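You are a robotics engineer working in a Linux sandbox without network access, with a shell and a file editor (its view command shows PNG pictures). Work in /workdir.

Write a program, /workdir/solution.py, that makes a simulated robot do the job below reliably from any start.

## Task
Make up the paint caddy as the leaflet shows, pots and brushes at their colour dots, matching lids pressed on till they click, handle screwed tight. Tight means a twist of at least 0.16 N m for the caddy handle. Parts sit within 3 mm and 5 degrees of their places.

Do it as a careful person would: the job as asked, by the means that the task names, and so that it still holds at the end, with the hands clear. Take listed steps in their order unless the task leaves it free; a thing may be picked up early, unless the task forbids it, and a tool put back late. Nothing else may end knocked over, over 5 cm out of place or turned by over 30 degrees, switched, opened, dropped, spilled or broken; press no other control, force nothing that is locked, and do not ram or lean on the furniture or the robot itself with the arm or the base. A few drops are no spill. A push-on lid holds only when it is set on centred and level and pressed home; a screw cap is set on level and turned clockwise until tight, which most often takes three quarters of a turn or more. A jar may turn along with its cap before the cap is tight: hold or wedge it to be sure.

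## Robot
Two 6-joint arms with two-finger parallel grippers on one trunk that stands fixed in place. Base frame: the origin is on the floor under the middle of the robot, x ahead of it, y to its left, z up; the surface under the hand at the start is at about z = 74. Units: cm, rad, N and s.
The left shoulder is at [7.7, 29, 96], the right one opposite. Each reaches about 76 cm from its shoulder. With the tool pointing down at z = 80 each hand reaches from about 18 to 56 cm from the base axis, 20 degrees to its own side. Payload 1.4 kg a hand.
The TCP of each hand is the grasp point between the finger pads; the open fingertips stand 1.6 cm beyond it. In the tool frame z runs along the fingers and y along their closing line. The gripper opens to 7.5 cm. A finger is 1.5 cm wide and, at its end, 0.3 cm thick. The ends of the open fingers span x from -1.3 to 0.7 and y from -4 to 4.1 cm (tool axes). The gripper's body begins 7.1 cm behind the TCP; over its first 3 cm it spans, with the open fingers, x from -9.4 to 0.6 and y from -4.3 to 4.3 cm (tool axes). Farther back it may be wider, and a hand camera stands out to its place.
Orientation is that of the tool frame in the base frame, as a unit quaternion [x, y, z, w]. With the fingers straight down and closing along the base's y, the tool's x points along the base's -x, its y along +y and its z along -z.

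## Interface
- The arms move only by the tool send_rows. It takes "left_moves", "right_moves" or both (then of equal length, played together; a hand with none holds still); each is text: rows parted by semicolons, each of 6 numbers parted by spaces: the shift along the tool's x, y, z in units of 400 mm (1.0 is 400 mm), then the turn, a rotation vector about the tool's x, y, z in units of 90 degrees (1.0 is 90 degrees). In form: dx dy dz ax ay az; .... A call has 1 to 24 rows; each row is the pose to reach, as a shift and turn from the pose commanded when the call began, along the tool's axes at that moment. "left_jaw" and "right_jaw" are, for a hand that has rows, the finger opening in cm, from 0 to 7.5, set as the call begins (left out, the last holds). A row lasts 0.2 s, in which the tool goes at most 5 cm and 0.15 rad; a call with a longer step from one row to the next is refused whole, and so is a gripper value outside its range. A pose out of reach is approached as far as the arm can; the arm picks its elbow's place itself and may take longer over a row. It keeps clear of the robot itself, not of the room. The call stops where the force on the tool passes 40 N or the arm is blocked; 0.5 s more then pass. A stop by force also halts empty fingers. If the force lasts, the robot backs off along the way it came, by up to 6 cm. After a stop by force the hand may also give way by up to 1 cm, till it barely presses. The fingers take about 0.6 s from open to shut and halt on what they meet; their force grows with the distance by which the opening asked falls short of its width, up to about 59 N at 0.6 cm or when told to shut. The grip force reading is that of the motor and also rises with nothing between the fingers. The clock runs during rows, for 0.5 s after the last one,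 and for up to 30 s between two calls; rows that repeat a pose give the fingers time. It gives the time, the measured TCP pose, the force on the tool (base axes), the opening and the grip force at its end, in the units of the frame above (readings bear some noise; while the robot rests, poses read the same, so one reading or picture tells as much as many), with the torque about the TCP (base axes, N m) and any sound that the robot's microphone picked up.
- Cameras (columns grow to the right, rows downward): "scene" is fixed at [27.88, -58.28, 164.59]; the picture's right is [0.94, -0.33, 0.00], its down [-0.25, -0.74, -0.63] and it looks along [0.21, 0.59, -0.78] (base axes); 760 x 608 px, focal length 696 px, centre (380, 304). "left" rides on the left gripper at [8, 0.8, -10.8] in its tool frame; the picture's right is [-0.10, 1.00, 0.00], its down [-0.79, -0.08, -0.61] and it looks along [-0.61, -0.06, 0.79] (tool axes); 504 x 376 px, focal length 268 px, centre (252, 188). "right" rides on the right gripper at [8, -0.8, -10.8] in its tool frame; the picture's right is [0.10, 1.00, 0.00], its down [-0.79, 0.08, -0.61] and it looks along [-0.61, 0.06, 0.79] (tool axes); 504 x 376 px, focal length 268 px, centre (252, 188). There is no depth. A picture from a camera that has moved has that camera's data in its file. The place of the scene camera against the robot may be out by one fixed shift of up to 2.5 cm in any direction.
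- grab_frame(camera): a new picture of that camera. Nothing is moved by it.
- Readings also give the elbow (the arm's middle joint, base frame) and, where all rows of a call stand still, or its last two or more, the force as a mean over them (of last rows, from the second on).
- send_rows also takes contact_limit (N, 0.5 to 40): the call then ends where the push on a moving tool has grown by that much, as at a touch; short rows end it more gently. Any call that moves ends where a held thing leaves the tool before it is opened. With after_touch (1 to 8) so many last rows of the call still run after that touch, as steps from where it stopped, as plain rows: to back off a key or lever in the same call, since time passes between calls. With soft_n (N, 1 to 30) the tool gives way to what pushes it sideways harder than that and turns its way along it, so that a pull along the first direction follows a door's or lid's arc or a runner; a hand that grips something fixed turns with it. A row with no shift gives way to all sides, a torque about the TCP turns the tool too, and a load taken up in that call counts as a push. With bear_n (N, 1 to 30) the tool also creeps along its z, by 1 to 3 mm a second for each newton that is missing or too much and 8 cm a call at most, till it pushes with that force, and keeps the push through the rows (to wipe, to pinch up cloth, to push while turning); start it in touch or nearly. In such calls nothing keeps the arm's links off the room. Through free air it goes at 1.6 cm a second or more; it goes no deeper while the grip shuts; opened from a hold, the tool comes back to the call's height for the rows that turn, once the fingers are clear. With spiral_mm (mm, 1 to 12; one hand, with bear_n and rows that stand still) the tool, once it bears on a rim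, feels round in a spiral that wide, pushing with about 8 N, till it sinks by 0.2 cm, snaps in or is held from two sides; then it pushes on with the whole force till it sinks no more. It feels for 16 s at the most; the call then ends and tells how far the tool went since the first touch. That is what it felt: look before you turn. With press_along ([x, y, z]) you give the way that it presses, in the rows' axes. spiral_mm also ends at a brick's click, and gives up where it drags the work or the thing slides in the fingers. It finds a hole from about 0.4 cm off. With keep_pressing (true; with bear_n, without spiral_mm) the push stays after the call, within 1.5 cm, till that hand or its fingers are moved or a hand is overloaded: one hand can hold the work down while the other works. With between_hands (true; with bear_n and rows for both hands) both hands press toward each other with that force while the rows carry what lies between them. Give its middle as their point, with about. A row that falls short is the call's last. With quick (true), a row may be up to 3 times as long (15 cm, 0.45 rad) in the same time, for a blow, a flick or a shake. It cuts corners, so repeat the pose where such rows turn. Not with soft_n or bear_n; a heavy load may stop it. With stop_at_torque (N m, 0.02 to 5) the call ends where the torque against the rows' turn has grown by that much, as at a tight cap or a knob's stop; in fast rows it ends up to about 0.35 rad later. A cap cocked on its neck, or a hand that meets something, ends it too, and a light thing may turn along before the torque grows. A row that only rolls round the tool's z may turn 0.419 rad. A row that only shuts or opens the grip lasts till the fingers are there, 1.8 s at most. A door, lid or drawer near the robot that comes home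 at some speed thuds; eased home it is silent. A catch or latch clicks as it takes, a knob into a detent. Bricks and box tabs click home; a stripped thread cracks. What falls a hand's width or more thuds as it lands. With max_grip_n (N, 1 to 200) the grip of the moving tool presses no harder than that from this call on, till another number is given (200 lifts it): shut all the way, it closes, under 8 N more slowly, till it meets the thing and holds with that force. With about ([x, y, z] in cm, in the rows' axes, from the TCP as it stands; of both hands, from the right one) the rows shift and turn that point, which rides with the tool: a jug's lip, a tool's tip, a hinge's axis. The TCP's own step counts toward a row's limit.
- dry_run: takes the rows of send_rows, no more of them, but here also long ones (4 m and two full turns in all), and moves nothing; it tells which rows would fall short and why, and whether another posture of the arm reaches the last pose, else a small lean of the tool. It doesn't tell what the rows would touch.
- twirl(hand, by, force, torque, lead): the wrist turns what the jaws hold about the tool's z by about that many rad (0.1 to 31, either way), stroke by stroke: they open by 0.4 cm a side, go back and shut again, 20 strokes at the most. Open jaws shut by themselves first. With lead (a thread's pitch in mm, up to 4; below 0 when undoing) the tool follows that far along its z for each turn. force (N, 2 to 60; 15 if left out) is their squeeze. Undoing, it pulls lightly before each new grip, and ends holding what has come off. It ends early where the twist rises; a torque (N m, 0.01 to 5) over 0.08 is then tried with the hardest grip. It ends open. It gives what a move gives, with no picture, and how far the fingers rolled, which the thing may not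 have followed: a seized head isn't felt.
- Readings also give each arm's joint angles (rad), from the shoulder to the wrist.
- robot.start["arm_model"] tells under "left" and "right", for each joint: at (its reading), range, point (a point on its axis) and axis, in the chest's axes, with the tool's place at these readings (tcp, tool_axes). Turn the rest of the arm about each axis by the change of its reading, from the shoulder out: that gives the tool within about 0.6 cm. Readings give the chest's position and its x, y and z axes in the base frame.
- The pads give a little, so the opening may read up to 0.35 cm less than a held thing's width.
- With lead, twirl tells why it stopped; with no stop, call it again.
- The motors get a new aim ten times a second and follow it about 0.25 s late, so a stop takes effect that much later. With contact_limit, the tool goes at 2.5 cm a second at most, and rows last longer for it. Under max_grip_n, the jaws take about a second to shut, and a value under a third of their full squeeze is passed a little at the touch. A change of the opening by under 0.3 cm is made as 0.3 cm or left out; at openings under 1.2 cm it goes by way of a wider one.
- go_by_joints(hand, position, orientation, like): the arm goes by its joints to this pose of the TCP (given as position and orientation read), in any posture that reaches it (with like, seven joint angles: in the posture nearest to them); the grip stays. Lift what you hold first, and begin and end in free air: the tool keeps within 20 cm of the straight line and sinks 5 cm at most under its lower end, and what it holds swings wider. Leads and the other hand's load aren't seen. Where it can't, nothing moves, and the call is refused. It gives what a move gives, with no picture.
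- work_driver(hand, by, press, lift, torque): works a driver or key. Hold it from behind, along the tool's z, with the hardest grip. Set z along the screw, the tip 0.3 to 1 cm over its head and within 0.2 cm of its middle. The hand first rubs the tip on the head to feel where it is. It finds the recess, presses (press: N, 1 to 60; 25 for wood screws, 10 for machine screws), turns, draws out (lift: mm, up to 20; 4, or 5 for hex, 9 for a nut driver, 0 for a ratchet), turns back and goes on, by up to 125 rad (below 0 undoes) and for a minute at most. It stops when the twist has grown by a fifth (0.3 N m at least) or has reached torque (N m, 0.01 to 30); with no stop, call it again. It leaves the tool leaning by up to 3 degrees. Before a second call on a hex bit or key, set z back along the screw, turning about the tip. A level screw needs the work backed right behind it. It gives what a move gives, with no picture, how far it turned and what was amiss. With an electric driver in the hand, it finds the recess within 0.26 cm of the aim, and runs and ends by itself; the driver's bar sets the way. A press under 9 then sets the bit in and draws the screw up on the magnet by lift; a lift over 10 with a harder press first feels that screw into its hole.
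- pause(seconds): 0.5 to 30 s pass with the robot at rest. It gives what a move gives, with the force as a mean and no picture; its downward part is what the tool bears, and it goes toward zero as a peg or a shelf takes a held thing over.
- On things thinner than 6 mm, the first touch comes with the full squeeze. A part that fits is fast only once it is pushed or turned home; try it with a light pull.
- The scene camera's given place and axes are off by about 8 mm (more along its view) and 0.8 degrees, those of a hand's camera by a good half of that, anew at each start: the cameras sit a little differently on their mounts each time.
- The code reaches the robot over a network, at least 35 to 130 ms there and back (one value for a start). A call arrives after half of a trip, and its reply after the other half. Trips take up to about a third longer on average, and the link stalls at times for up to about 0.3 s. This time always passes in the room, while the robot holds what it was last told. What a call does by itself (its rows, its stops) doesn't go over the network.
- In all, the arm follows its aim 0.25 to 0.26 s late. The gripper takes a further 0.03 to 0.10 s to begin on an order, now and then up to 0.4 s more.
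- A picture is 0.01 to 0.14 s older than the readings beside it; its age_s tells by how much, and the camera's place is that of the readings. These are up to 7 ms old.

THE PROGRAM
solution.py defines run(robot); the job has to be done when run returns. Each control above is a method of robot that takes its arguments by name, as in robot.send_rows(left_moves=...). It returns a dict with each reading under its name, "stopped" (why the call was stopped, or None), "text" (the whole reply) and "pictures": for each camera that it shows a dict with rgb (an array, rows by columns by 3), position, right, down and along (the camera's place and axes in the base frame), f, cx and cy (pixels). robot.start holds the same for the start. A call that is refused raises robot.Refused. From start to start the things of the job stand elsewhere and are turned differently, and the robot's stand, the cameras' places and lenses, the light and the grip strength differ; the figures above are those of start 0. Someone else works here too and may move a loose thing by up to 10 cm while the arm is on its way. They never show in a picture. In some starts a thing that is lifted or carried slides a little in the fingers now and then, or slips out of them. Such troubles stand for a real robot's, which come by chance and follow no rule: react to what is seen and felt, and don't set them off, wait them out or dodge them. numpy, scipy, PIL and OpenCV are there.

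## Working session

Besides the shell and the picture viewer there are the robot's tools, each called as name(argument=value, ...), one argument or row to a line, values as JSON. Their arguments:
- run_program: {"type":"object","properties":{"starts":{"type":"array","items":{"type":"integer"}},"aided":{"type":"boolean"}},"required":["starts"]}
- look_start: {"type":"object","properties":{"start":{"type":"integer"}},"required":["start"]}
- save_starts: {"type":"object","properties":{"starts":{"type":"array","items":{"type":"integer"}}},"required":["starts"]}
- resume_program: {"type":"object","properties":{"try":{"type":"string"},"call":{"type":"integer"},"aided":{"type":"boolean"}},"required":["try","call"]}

Start 0 reads:
clock: 0.0
left_position: [31.0, 11.96, 97.54]
left_orientation: [0.009, 1.0, -0.012, 0.002]
left_force: [0.1, -1.1, 0.6]
left_moment: [-0.02, 0.02, -0.01]
left_finger_gap: 7.49
left_gripper_force: 0.0
left_joint angles: [0.543, 0.265, 0.0, 1.541, 1.319, 1.553, 0.527]
left_elbow: [13.59, 25.39, 121.5]
right_position: [25.63, -46.3, 100.47]
right_orientation: [0.008, 1.0, 0.003, -0.007]
right_force: [0.4, 0.4, 0.6]
right_moment: [0.0, 0.01, -0.01]
right_finger_gap: 7.49
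right_gripper_force: 0.1
right_joint angles: [-0.595, 0.087, 0.0, 1.641, 1.429, 1.574, -0.581]
right_elbow: [9.48, -32.4, 122.31]
chest position: [-0.0, -0.01, 96.0]
chest axes: [[1.0, 0.0, 0.0], [0.0, 1.0, 0.0], [0.0, 0.0, 1.0]]
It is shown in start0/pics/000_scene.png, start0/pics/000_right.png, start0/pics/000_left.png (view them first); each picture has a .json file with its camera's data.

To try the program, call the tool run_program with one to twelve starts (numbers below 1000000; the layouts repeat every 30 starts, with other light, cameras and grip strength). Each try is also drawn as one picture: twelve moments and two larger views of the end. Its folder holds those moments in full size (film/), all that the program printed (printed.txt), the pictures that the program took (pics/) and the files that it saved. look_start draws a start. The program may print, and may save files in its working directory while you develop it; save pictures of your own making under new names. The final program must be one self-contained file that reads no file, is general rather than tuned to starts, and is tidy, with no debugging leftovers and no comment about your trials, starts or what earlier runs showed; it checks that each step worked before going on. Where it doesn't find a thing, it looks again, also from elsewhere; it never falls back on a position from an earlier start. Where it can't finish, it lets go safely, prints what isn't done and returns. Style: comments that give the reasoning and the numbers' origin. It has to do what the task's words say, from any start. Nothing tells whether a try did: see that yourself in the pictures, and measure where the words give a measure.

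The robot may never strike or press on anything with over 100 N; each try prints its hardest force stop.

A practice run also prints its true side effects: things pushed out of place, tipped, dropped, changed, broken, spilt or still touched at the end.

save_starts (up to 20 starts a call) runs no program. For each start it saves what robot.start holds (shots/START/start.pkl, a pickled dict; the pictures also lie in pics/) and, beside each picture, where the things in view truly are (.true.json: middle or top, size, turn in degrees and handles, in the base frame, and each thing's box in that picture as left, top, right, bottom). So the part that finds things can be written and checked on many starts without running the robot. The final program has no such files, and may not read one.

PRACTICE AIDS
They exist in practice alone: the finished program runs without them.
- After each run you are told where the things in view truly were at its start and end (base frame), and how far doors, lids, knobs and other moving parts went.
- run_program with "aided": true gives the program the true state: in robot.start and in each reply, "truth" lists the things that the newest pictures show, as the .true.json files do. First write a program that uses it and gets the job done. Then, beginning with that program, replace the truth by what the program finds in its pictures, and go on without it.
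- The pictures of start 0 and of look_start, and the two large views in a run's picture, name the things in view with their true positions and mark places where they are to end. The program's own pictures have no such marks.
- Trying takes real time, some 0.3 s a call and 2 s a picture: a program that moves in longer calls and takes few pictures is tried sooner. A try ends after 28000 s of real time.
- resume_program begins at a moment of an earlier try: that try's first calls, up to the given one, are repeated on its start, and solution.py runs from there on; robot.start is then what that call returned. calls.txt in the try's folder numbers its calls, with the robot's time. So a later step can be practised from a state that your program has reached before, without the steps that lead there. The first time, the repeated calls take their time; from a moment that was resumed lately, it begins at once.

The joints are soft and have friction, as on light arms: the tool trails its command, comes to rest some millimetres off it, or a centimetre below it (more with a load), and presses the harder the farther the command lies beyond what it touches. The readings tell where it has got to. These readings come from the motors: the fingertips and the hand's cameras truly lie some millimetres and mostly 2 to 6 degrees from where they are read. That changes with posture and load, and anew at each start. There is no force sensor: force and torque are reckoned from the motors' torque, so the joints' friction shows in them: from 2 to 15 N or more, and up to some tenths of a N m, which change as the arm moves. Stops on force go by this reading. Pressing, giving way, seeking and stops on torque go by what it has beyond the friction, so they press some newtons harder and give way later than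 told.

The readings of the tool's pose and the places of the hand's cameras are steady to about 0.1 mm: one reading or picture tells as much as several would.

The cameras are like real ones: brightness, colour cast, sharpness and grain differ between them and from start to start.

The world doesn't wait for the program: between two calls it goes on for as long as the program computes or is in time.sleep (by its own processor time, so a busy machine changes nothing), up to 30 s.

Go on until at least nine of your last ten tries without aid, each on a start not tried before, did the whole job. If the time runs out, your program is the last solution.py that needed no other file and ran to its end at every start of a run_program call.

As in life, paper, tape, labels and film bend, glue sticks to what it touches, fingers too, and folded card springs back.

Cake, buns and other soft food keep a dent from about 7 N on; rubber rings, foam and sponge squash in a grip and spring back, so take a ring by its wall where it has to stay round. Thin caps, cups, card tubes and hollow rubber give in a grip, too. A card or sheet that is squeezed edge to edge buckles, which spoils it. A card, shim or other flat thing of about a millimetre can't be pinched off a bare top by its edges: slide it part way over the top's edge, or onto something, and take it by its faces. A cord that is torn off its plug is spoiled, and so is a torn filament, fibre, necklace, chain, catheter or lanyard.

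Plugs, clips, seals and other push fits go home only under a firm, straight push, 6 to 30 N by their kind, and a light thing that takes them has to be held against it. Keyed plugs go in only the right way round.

```bash
cd /workdir; ls -laR . | head -50; cat start0/pics/*.json; nproc; free -g; python3 -V
```

```text
.:
total 16
drwxr-xr-x  4 agent agent 4096 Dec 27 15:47 .
drwxr-xr-x 22 root  root  4096 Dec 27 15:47 ..
drwxr-xr-x  2 agent agent 4096 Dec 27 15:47 pics
drwxr-xr-x  3 agent agent 4096 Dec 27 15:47 start0

./pics:
total 8
drwxr-xr-x 2 agent agent 4096 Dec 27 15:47 .
drwxr-xr-x 4 agent agent 4096 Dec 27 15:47 ..

./start0:
total 12
drwxr-xr-x 3 agent agent 4096 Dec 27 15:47 .
drwxr-xr-x 4 agent agent 4096 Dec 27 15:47 ..
drwxr-xr-x 2 agent agent 4096 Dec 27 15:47 pics

./start0/pics:
total 1140
drwxr-xr-x 2 agent agent   4096 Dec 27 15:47 .
drwxr-xr-x 3 agent agent   4096 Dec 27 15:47 ..
-rw-r--r-- 1 agent agent    197 Jan  1  1970 000_left.json
-rw-r--r-- 1 agent agent 268993 Jan  1  1970 000_left.png
-rw-r--r-- 1 agent agent    196 Jan  1  1970 000_right.json
-rw-r--r-- 1 agent agent 242755 Jan  1  1970 000_right.png
-rw-r--r-- 1 agent agent    197 Jan  1  1970 000_scene.json
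-rw-r--r-- 1 agent agent 626759 Jan  1  1970 000_scene.png
{"position": [22.98, 13.21, 108.35], "right": [0.1147, 0.9932, -0.0232], "down": [0.7828, -0.076, 0.6177], "along": [0.6117, -0.0891, -0.7861], "f": 267.8, "cx": 252.0, "cy": 188.0, "age_s": 0.036}{"position": [17.76, -46.93, 111.35], "right": [-0.0825, 0.9966, 0.0066], "down": [0.7966, 0.0619, 0.6013], "along": [0.5989, 0.0548, -0.799], "f": 267.8, "cx": 252.0, "cy": 188.0, "age_s": 0.025}{"position": [27.88, -58.28, 164.59], "right": [0.9449, -0.3273, 0.0], "down": [-0.2548, -0.7358, -0.6275], "along": [0.2054, 0.5929, -0.7786], "f": 695.7, "cx": 380.0, "cy": 304.0, "age_s": 0.116}2
               total        used        free      shared  buff/cache   available
Mem:               3           0           3           0           0           3
Swap:              0           0           0
Python 3.13.15
```

View /workdir/start0/pics/000_scene.png

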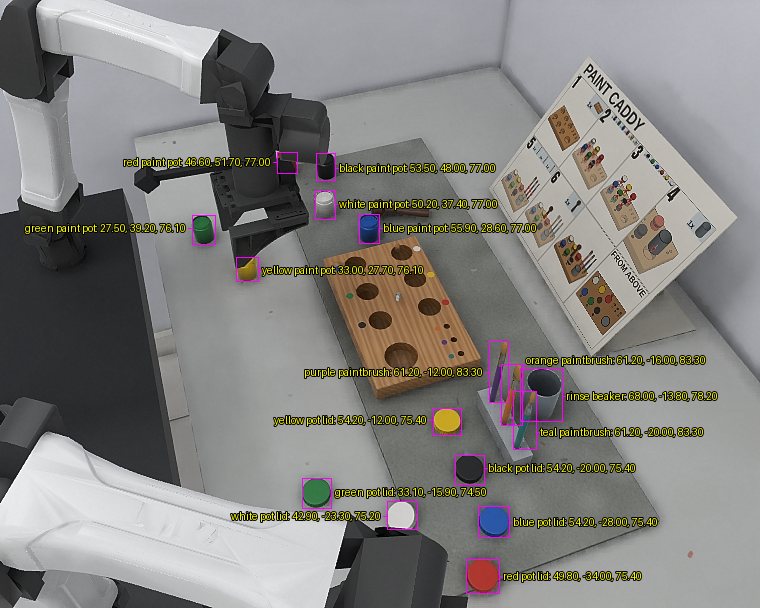

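View /workdir/start0/pics/000_right.png

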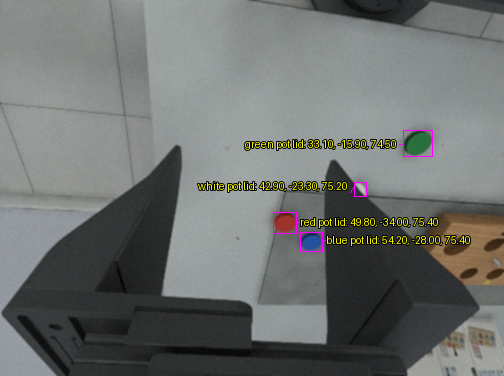

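View /workdir/start0/pics/000_left.png

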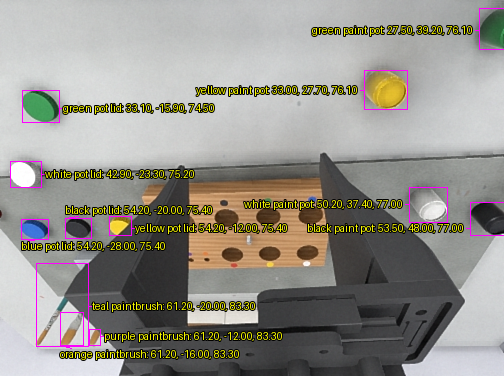

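save_starts(
  starts=[0,1,2,3,4,5,6,7,8,9,10,11,12,13,14,15,16,17,18,19],
)

```text
shots/0: start.pkl, pics/000_scene.true.json, pics/000_right.true.json, pics/000_left.true.json
shots/1: start.pkl, pics/000_scene.true.json, pics/000_right.true.json, pics/000_left.true.json
shots/2: start.pkl, pics/000_scene.true.json, pics/000_right.true.json, pics/000_left.true.json
shots/3: start.pkl, pics/000_scene.true.json, pics/000_right.true.json, pics/000_left.true.json
shots/4: start.pkl, pics/000_scene.true.json, pics/000_right.true.json, pics/000_left.true.json
shots/5: start.pkl, pics/000_scene.true.json, pics/000_right.true.json, pics/000_left.true.json
shots/6: start.pkl, pics/000_scene.true.json, pics/000_right.true.json, pics/000_left.true.json
shots/7: start.pkl, pics/000_scene.true.json, pics/000_right.true.json, pics/000_left.true.json
shots/8: start.pkl, pics/000_scene.true.json, pics/000_right.true.json, pics/000_left.true.json
shots/9: start.pkl, pics/000_scene.true.json, pics/000_right.true.json, pics/000_left.true.json
shots/10: start.pkl, pics/000_scene.true.json, pics/000_right.true.json, pics/000_left.true.json
shots/11: start.pkl, pics/000_scene.true.json, pics/000_right.true.json, pics/000_left.true.json
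shots/12: start.pkl, pics/000_scene.true.json, pics/000_right.true.json, pics/000_left.true.json
shots/13: start.pkl, pics/000_scene.true.json, pics/000_right.true.json, pics/000_left.true.json
shots/14: start.pkl, pics/000_scene.true.json, pics/000_right.true.json, pics/000_left.true.json
shots/15: start.pkl, pics/000_scene.true.json, pics/000_right.true.json, pics/000_left.true.json
shots/16: start.pkl, pics/000_scene.true.json, pics/000_right.true.json, pics/000_left.true.json
shots/17: start.pkl, pics/000_scene.true.json, pics/000_right.true.json, pics/000_left.true.json
shots/18: start.pkl, pics/000_scene.true.json, pics/000_right.true.json, pics/000_left.true.json
shots/19: start.pkl, pics/000_scene.true.json, pics/000_right.true.json, pics/000_left.true.json
```

look_start(
  start=1,
)

```text
clock: 0.0
left_position: [27.1, 45.6, 97.19]
left_orientation: [-0.007, 1.0, 0.003, -0.008]
left_force: [-0.4, -0.4, 0.0]
left_moment: [0.06, 0.01, 0.02]
left_finger_gap: 7.49
left_gripper_force: 0.1
left_joint angles: [-0.545, 0.113, 0.0, 1.74, 1.299, 1.583, -0.531]
left_elbow: [10.29, 32.61, 122.2]
right_position: [25.72, -47.35, 101.13]
right_orientation: [0.008, 1.0, 0.0, -0.003]
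right_force: [0.1, -0.3, 0.8]
right_moment: [-0.01, -0.01, 0.02]
right_finger_gap: 7.49
right_gripper_force: 0.0
right_joint angles: [-0.623, 0.106, 0.0, 1.59, 1.45, 1.574, -0.607]
right_elbow: [9.89, -32.78, 122.19]
chest position: [0.0, -0.0, 96.02]
chest axes: [[1.0, 0.0, 0.0], [0.0, 1.0, 0.0], [0.0, 0.0, 1.0]]
pictures: runs/002_start1/pics/000_scene.png, runs/002_start1/pics/000_right.png, runs/002_start1/pics/000_left.png
```

```bash
cd /workdir; ls shots/0 shots/0/pics; python3 -c "
import json
d=json.load(open('shots/0/pics/000_scene.true.json'))
print(type(d))
for t in (d if isinstance(d,list) else d.items()): print(t)
import pickle
s=pickle.load(open('shots/0/start.pkl','rb'))
for k,v in s.items():
    if k!='pictures': print(k,':',v)
for k,v in s['pictures'].items():
    print(k,{a:(b.shape if a=='rgb' else b) for a,b in v.items()})
"; pip list 2>/dev/null
```

```text
shots/0:
pics
start.pkl

shots/0/pics:
000_left.json
000_left.png
000_left.true.json
000_right.json
000_right.png
000_right.true.json
000_scene.json
000_scene.png
000_scene.true.json
<class 'dict'>
('time_s', 0.0)
('things', [{'name': 'white paint pot', 'centre': [50.2, 37.4, 77.0], 'size': [3.6, 3.6, 4.2], 'yaw': -49.0, 'tilt': 0, 'foot_top_z': [74.9, 79.1], 'box': [315, 190, 335, 219]}, {'name': 'yellow paint pot', 'centre': [33.0, 27.7, 76.1], 'size': [3.6, 3.6, 4.2], 'yaw': -119.0, 'tilt': 0, 'foot_top_z': [74.0, 78.2], 'box': [236, 257, 258, 281]}, {'name': 'red paint pot', 'centre': [46.6, 51.7, 77.0], 'size': [3.6, 3.6, 4.2], 'yaw': 37.0, 'tilt': 0, 'foot_top_z': [74.9, 79.1], 'box': [277, 152, 297, 173]}, {'name': 'blue paint pot', 'centre': [55.9, 28.6, 77.0], 'size': [3.6, 3.6, 4.2], 'yaw': -81.0, 'tilt': 0, 'foot_top_z': [74.9, 79.1], 'box': [359, 214, 379, 243]}, {'name': 'green paint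 pot', 'centre': [27.5, 39.2, 76.1], 'size': [3.6, 3.6, 4.2], 'yaw': -1.0, 'tilt': 0, 'foot_top_z': [74.0, 78.2], 'box': [192, 215, 215, 244]}, {'name': 'black paint pot', 'centre': [53.5, 48.0, 77.0], 'size': [3.6, 3.6, 4.2], 'yaw': 158.0, 'tilt': 0, 'foot_top_z': [74.9, 79.1], 'box': [316, 153, 335, 180]}, {'name': 'orange paintbrush', 'centre': [61.2, -16.0, 83.3], 'size': [1.6, 0.9, 16.8], 'yaw': -90.0, 'tilt': 0, 'foot_top_z': [74.9, 91.7], 'box': [501, 364, 522, 425]}, {'name': 'purple paintbrush', 'centre': [61.2, -12.0, 83.3], 'size': [1.1, 0.9, 16.8], 'yaw': -90.0, 'tilt': 0, 'foot_top_z': [74.9, 91.7], 'box': [489, 341, 508, 402]}, {'name': 'teal paintbrush', 'centre': [61.2, -20.0, 83.3], 'size': [0.9, 0.9, 16.8], 'yaw': -90.0, 'tilt': 0, 'foot_top_z': [74.9, 91.7], 'box': [513, 391, 536, 449]}, {'name': 'rinse beaker', 'centre': [68.0, -13.8, 78.2], 'size': [5.0, 5.0, 6.6], 'yaw': 75.0, 'tilt': 0, 'foot_top_z': [74.9, 81.5], 'box': [520, 368, 562, 421]}, {'name': 'white pot lid', 'centre': [42.9, -23.3, 75.2], 'size': [4.0, 4.0, 1.1], 'yaw': -19.0, 'tilt': 21, 'foot_top_z': [73.8, 76.6], 'box': [387, 501, 417, 529]}, {'name': 'yellow pot lid', 'centre': [54.2, -12.0, 75.4], 'size': [4.0, 4.0, 1.1], 'yaw': -90.0, 'tilt': 0, 'foot_top_z': [74.9, 76.0], 'box': [433, 408, 461, 435]}, {'name': 'red pot lid', 'centre': [49.8, -34.0, 75.4], 'size': [4.0, 4.0, 1.1], 'yaw': -170.0, 'tilt': 0, 'foot_top_z': [74.9, 76.0], 'box': [466, 559, 499, 593]}, {'name': 'blue pot lid', 'centre': [54.2, -28.0, 75.4], 'size': [4.0, 4.0, 1.1], 'yaw': -90.0, 'tilt': 0, 'foot_top_z': [74.9, 76.0], 'box': [478, 506, 509, 537]}, {'name': 'green pot lid', 'centre': [33.1, -15.9, 74.5], 'size': [4.0, 4.0, 1.1], 'yaw': -22.0, 'tilt': 0, 'foot_top_z': [74.0, 75.1], 'box': [302, 478, 331, 508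]}, {'name': 'black pot lid', 'centre': [54.2, -20.0, 75.4], 'size': [4.0, 4.0, 1.1], 'yaw': -90.0, 'tilt': 0, 'foot_top_z': [74.9, 76.0], 'box': [455, 455, 484, 484]}])
stopped : None
text : clock: 0.0
left_position: [31.0, 11.96, 97.54]
left_orientation: [0.009, 1.0, -0.012, 0.002]
left_force: [0.1, -1.1, 0.6]
left_moment: [-0.02, 0.02, -0.01]
left_finger_gap: 7.49
left_gripper_force: 0.0
left_joint angles: [0.543, 0.265, 0.0, 1.541, 1.319, 1.553, 0.527]
left_elbow: [13.59, 25.39, 121.5]
right_position: [25.63, -46.3, 100.47]
right_orientation: [0.008, 1.0, 0.003, -0.007]
right_force: [0.4, 0.4, 0.6]
right_moment: [0.0, 0.01, -0.01]
right_finger_gap: 7.49
right_gripper_force: 0.1
right_joint angles: [-0.595, 0.087, 0.0, 1.641, 1.429, 1.574, -0.581]
right_elbow: [9.48, -32.4, 122.31]
chest position: [-0.0, -0.01, 96.0]
chest axes: [[1.0, 0.0, 0.0], [0.0, 1.0, 0.0], [0.0, 0.0, 1.0]]
clock : 0.0
left_position : [31.0, 11.96, 97.54]
left_orientation : [0.009, 1.0, -0.012, 0.002]
left_force : [0.1, -1.1, 0.6]
left_moment : [-0.02, 0.02, -0.01]
left_finger_gap : 7.49
left_gripper_force : 0.0
left_joint angles : [0.543, 0.265, 0.0, 1.541, 1.319, 1.553, 0.527]
left_elbow : [13.59, 25.39, 121.5]
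right_position : [25.63, -46.3, 100.47]
right_orientation : [0.008, 1.0, 0.003, -0.007]
right_force : [0.4, 0.4, 0.6]
right_moment : [0.0, 0.01, -0.01]
right_finger_gap : 7.49
right_gripper_force : 0.1
right_joint angles : [-0.595, 0.087, 0.0, 1.641, 1.429, 1.574, -0.581]
right_elbow : [9.48, -32.4, 122.31]
chest position : [-0.0, -0.01, 96.0]
chest axes : [[1.0, 0.0, 0.0], [0.0, 1.0, 0.0], [0.0, 0.0, 1.0]]
arm_model : {'left': {'at': [0.54332, 0.26477, 0.0, 1.5413, 1.31947, 1.55282, 0.52657], 'range': [[-2.58309, 3.01942], [-1.53589, 2.05949], [0.0, 0.0], [0.03491, 3.05433], [-1.53589, 1.53589], [0.03491, 3.10669], [-2.05949, 2.05949]], 'point': [[6.0, 30.0, -4.09], [7.71, 28.96, 0.0], [7.71, 28.96, 0.0], [13.62, 25.39, 25.48], [35.21, 12.35, 25.61], [38.7, 10.25, 18.27], [35.33, 12.21, 14.68]], 'axis': [[0.0, 0.0, -1.0], [0.517, 0.856, 0.0], [0.0, 0.0, 0.0], [0.517, 0.856, 0.0], [0.517, 0.856, 0.0], [0.8559, -0.5169, 0.0162], [-0.0046, 0.0237, 0.9997]], 'slides': [False, False, False, False, False, False, False], 'tcp': [30.99, 11.97, 1.56], 'tool_axes': [[-0.9998, 0.0169, -0.005], [0.017, 0.9996, -0.0236], [0.0046, -0.0237, -0.9997]]}, 'right': {'at': [-0.59568, 0.08657, 0.0, 1.64026, 1.4296, 1.57394, -0.58067], 'range': [[-2.58309, 3.01942], [-1.53589, 2.05949], [0.0, 0.0], [0.03491, 3.05433], [-1.53589, 1.53589], [0.03491, 3.10669], [-2.05949, 2.05949]], 'point': [[6.0, -30.0, -4.09], [7.66, -31.12, 0.0], [7.66, -31.12, 0.0], [9.55, -32.4, 26.3], [30.35, -46.5, 28.42], [33.53, -48.66, 20.97], [30.21, -46.43, 17.49]], 'axis': [[0.0, 0.0, 1.0], [0.5611, 0.8277, 0.0], [0.0, 0.0, 0.0], [0.5611, 0.8277, 0.0], [0.5611, 0.8277, 0.0], [-0.8276, 0.5611, 0.0148], [-0.014, 0.0057, -0.9999]], 'slides': [False, False, False, False, False, False, False], 'tcp': [25.63, -46.29, 4.46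], 'tool_axes': [[-0.9998, 0.015, 0.0141], [0.015, 0.9999, 0.0054], [-0.014, 0.0057, -0.9999]]}}
scene {'position': array([ 27.88, -58.28, 164.59]), 'right': array([ 0.9449, -0.3273,  0.    ]), 'down': array([-0.2548, -0.7358, -0.6275]), 'along': array([ 0.2054,  0.5929, -0.7786]), 'f': 695.7, 'cx': 380.0, 'cy': 304.0, 'age_s': 0.116, 'rgb': (608, 760, 3)}
right {'position': array([ 17.76, -46.93, 111.35]), 'right': array([-0.0825,  0.9966,  0.0066]), 'down': array([0.7966, 0.0619, 0.6013]), 'along': array([ 0.5989,  0.0548, -0.799 ]), 'f': 267.8, 'cx': 252.0, 'cy': 188.0, 'age_s': 0.025, 'rgb': (376, 504, 3)}
left {'position': array([ 22.98,  13.21, 108.35]), 'right': array([ 0.1147,  0.9932, -0.0232]), 'down': array([ 0.7828, -0.076 ,  0.6177]), 'along': array([ 0.6117, -0.0891, -0.7861]), 'f': 267.8, 'cx': 252.0, 'cy': 188.0, 'age_s': 0.036, 'rgb': (376, 504, 3)}
```

View /workdir/runs/002_start1/pics/000_scene.png

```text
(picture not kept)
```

save_starts(
  starts=[20,21,22,23,24,25,26,27,28,29,30,31,32,33,34,35,36,37,38,39],
)

```text
shots/20: start.pkl, pics/000_scene.true.json, pics/000_right.true.json, pics/000_left.true.json
shots/21: start.pkl, pics/000_scene.true.json, pics/000_right.true.json, pics/000_left.true.json
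shots/22: start.pkl, pics/000_scene.true.json, pics/000_right.true.json, pics/000_left.true.json
shots/23: start.pkl, pics/000_scene.true.json, pics/000_right.true.json, pics/000_left.true.json
shots/24: start.pkl, pics/000_scene.true.json, pics/000_right.true.json, pics/000_left.true.json
shots/25: start.pkl, pics/000_scene.true.json, pics/000_right.true.json, pics/000_left.true.json
shots/26: start.pkl, pics/000_scene.true.json, pics/000_right.true.json, pics/000_left.true.json
shots/27: start.pkl, pics/000_scene.true.json, pics/000_right.true.json, pics/000_left.true.json
shots/28: start.pkl, pics/000_scene.true.json, pics/000_right.true.json, pics/000_left.true.json
shots/29: start.pkl, pics/000_scene.true.json, pics/000_right.true.json, pics/000_left.true.json
shots/30: start.pkl, pics/000_scene.true.json, pics/000_right.true.json, pics/000_left.true.json
shots/31: start.pkl, pics/000_scene.true.json, pics/000_right.true.json, pics/000_left.true.json
shots/32: start.pkl, pics/000_scene.true.json, pics/000_right.true.json, pics/000_left.true.json
shots/33: start.pkl, pics/000_scene.true.json, pics/000_right.true.json, pics/000_left.true.json
shots/34: start.pkl, pics/000_scene.true.json, pics/000_right.true.json, pics/000_left.true.json
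shots/35: start.pkl, pics/000_scene.true.json, pics/000_right.true.json, pics/000_left.true.json
shots/36: start.pkl, pics/000_scene.true.json, pics/000_right.true.json, pics/000_left.true.json
shots/37: start.pkl, pics/000_scene.true.json, pics/000_right.true.json, pics/000_left.true.json
shots/38: start.pkl, pics/000_scene.true.json, pics/000_right.true.json, pics/000_left.true.json
shots/39: start.pkl, pics/000_scene.true.json, pics/000_right.true.json, pics/000_left.true.json
```

```bash
cd /workdir; mkdir -p v; python3 -c "
from PIL import Image
import pickle, numpy as np
s=pickle.load(open('shots/0/start.pkl','rb'))
im=Image.fromarray(s['pictures']['scene']['rgb'])
im.crop((480,50,750,360)).resize((1080,1240),Image.LANCZOS).save('v/leaf.png')
im.crop((300,180,580,480)).resize((1120,1200),Image.LANCZOS).save('v/caddy.png')
W=Image.new('RGB',(760*3,608*2))
for k in range(2):
  for i in range(6):
    s=pickle.load(open(f'shots/{2+i+6*k}/start.pkl','rb'))
    W.paste(Image.fromarray(s['pictures']['scene']['rgb']),(760*(i%3),608*(i//3)))
  W.save(f'v/m{k}.png')
"
```

```text
(no output)
```

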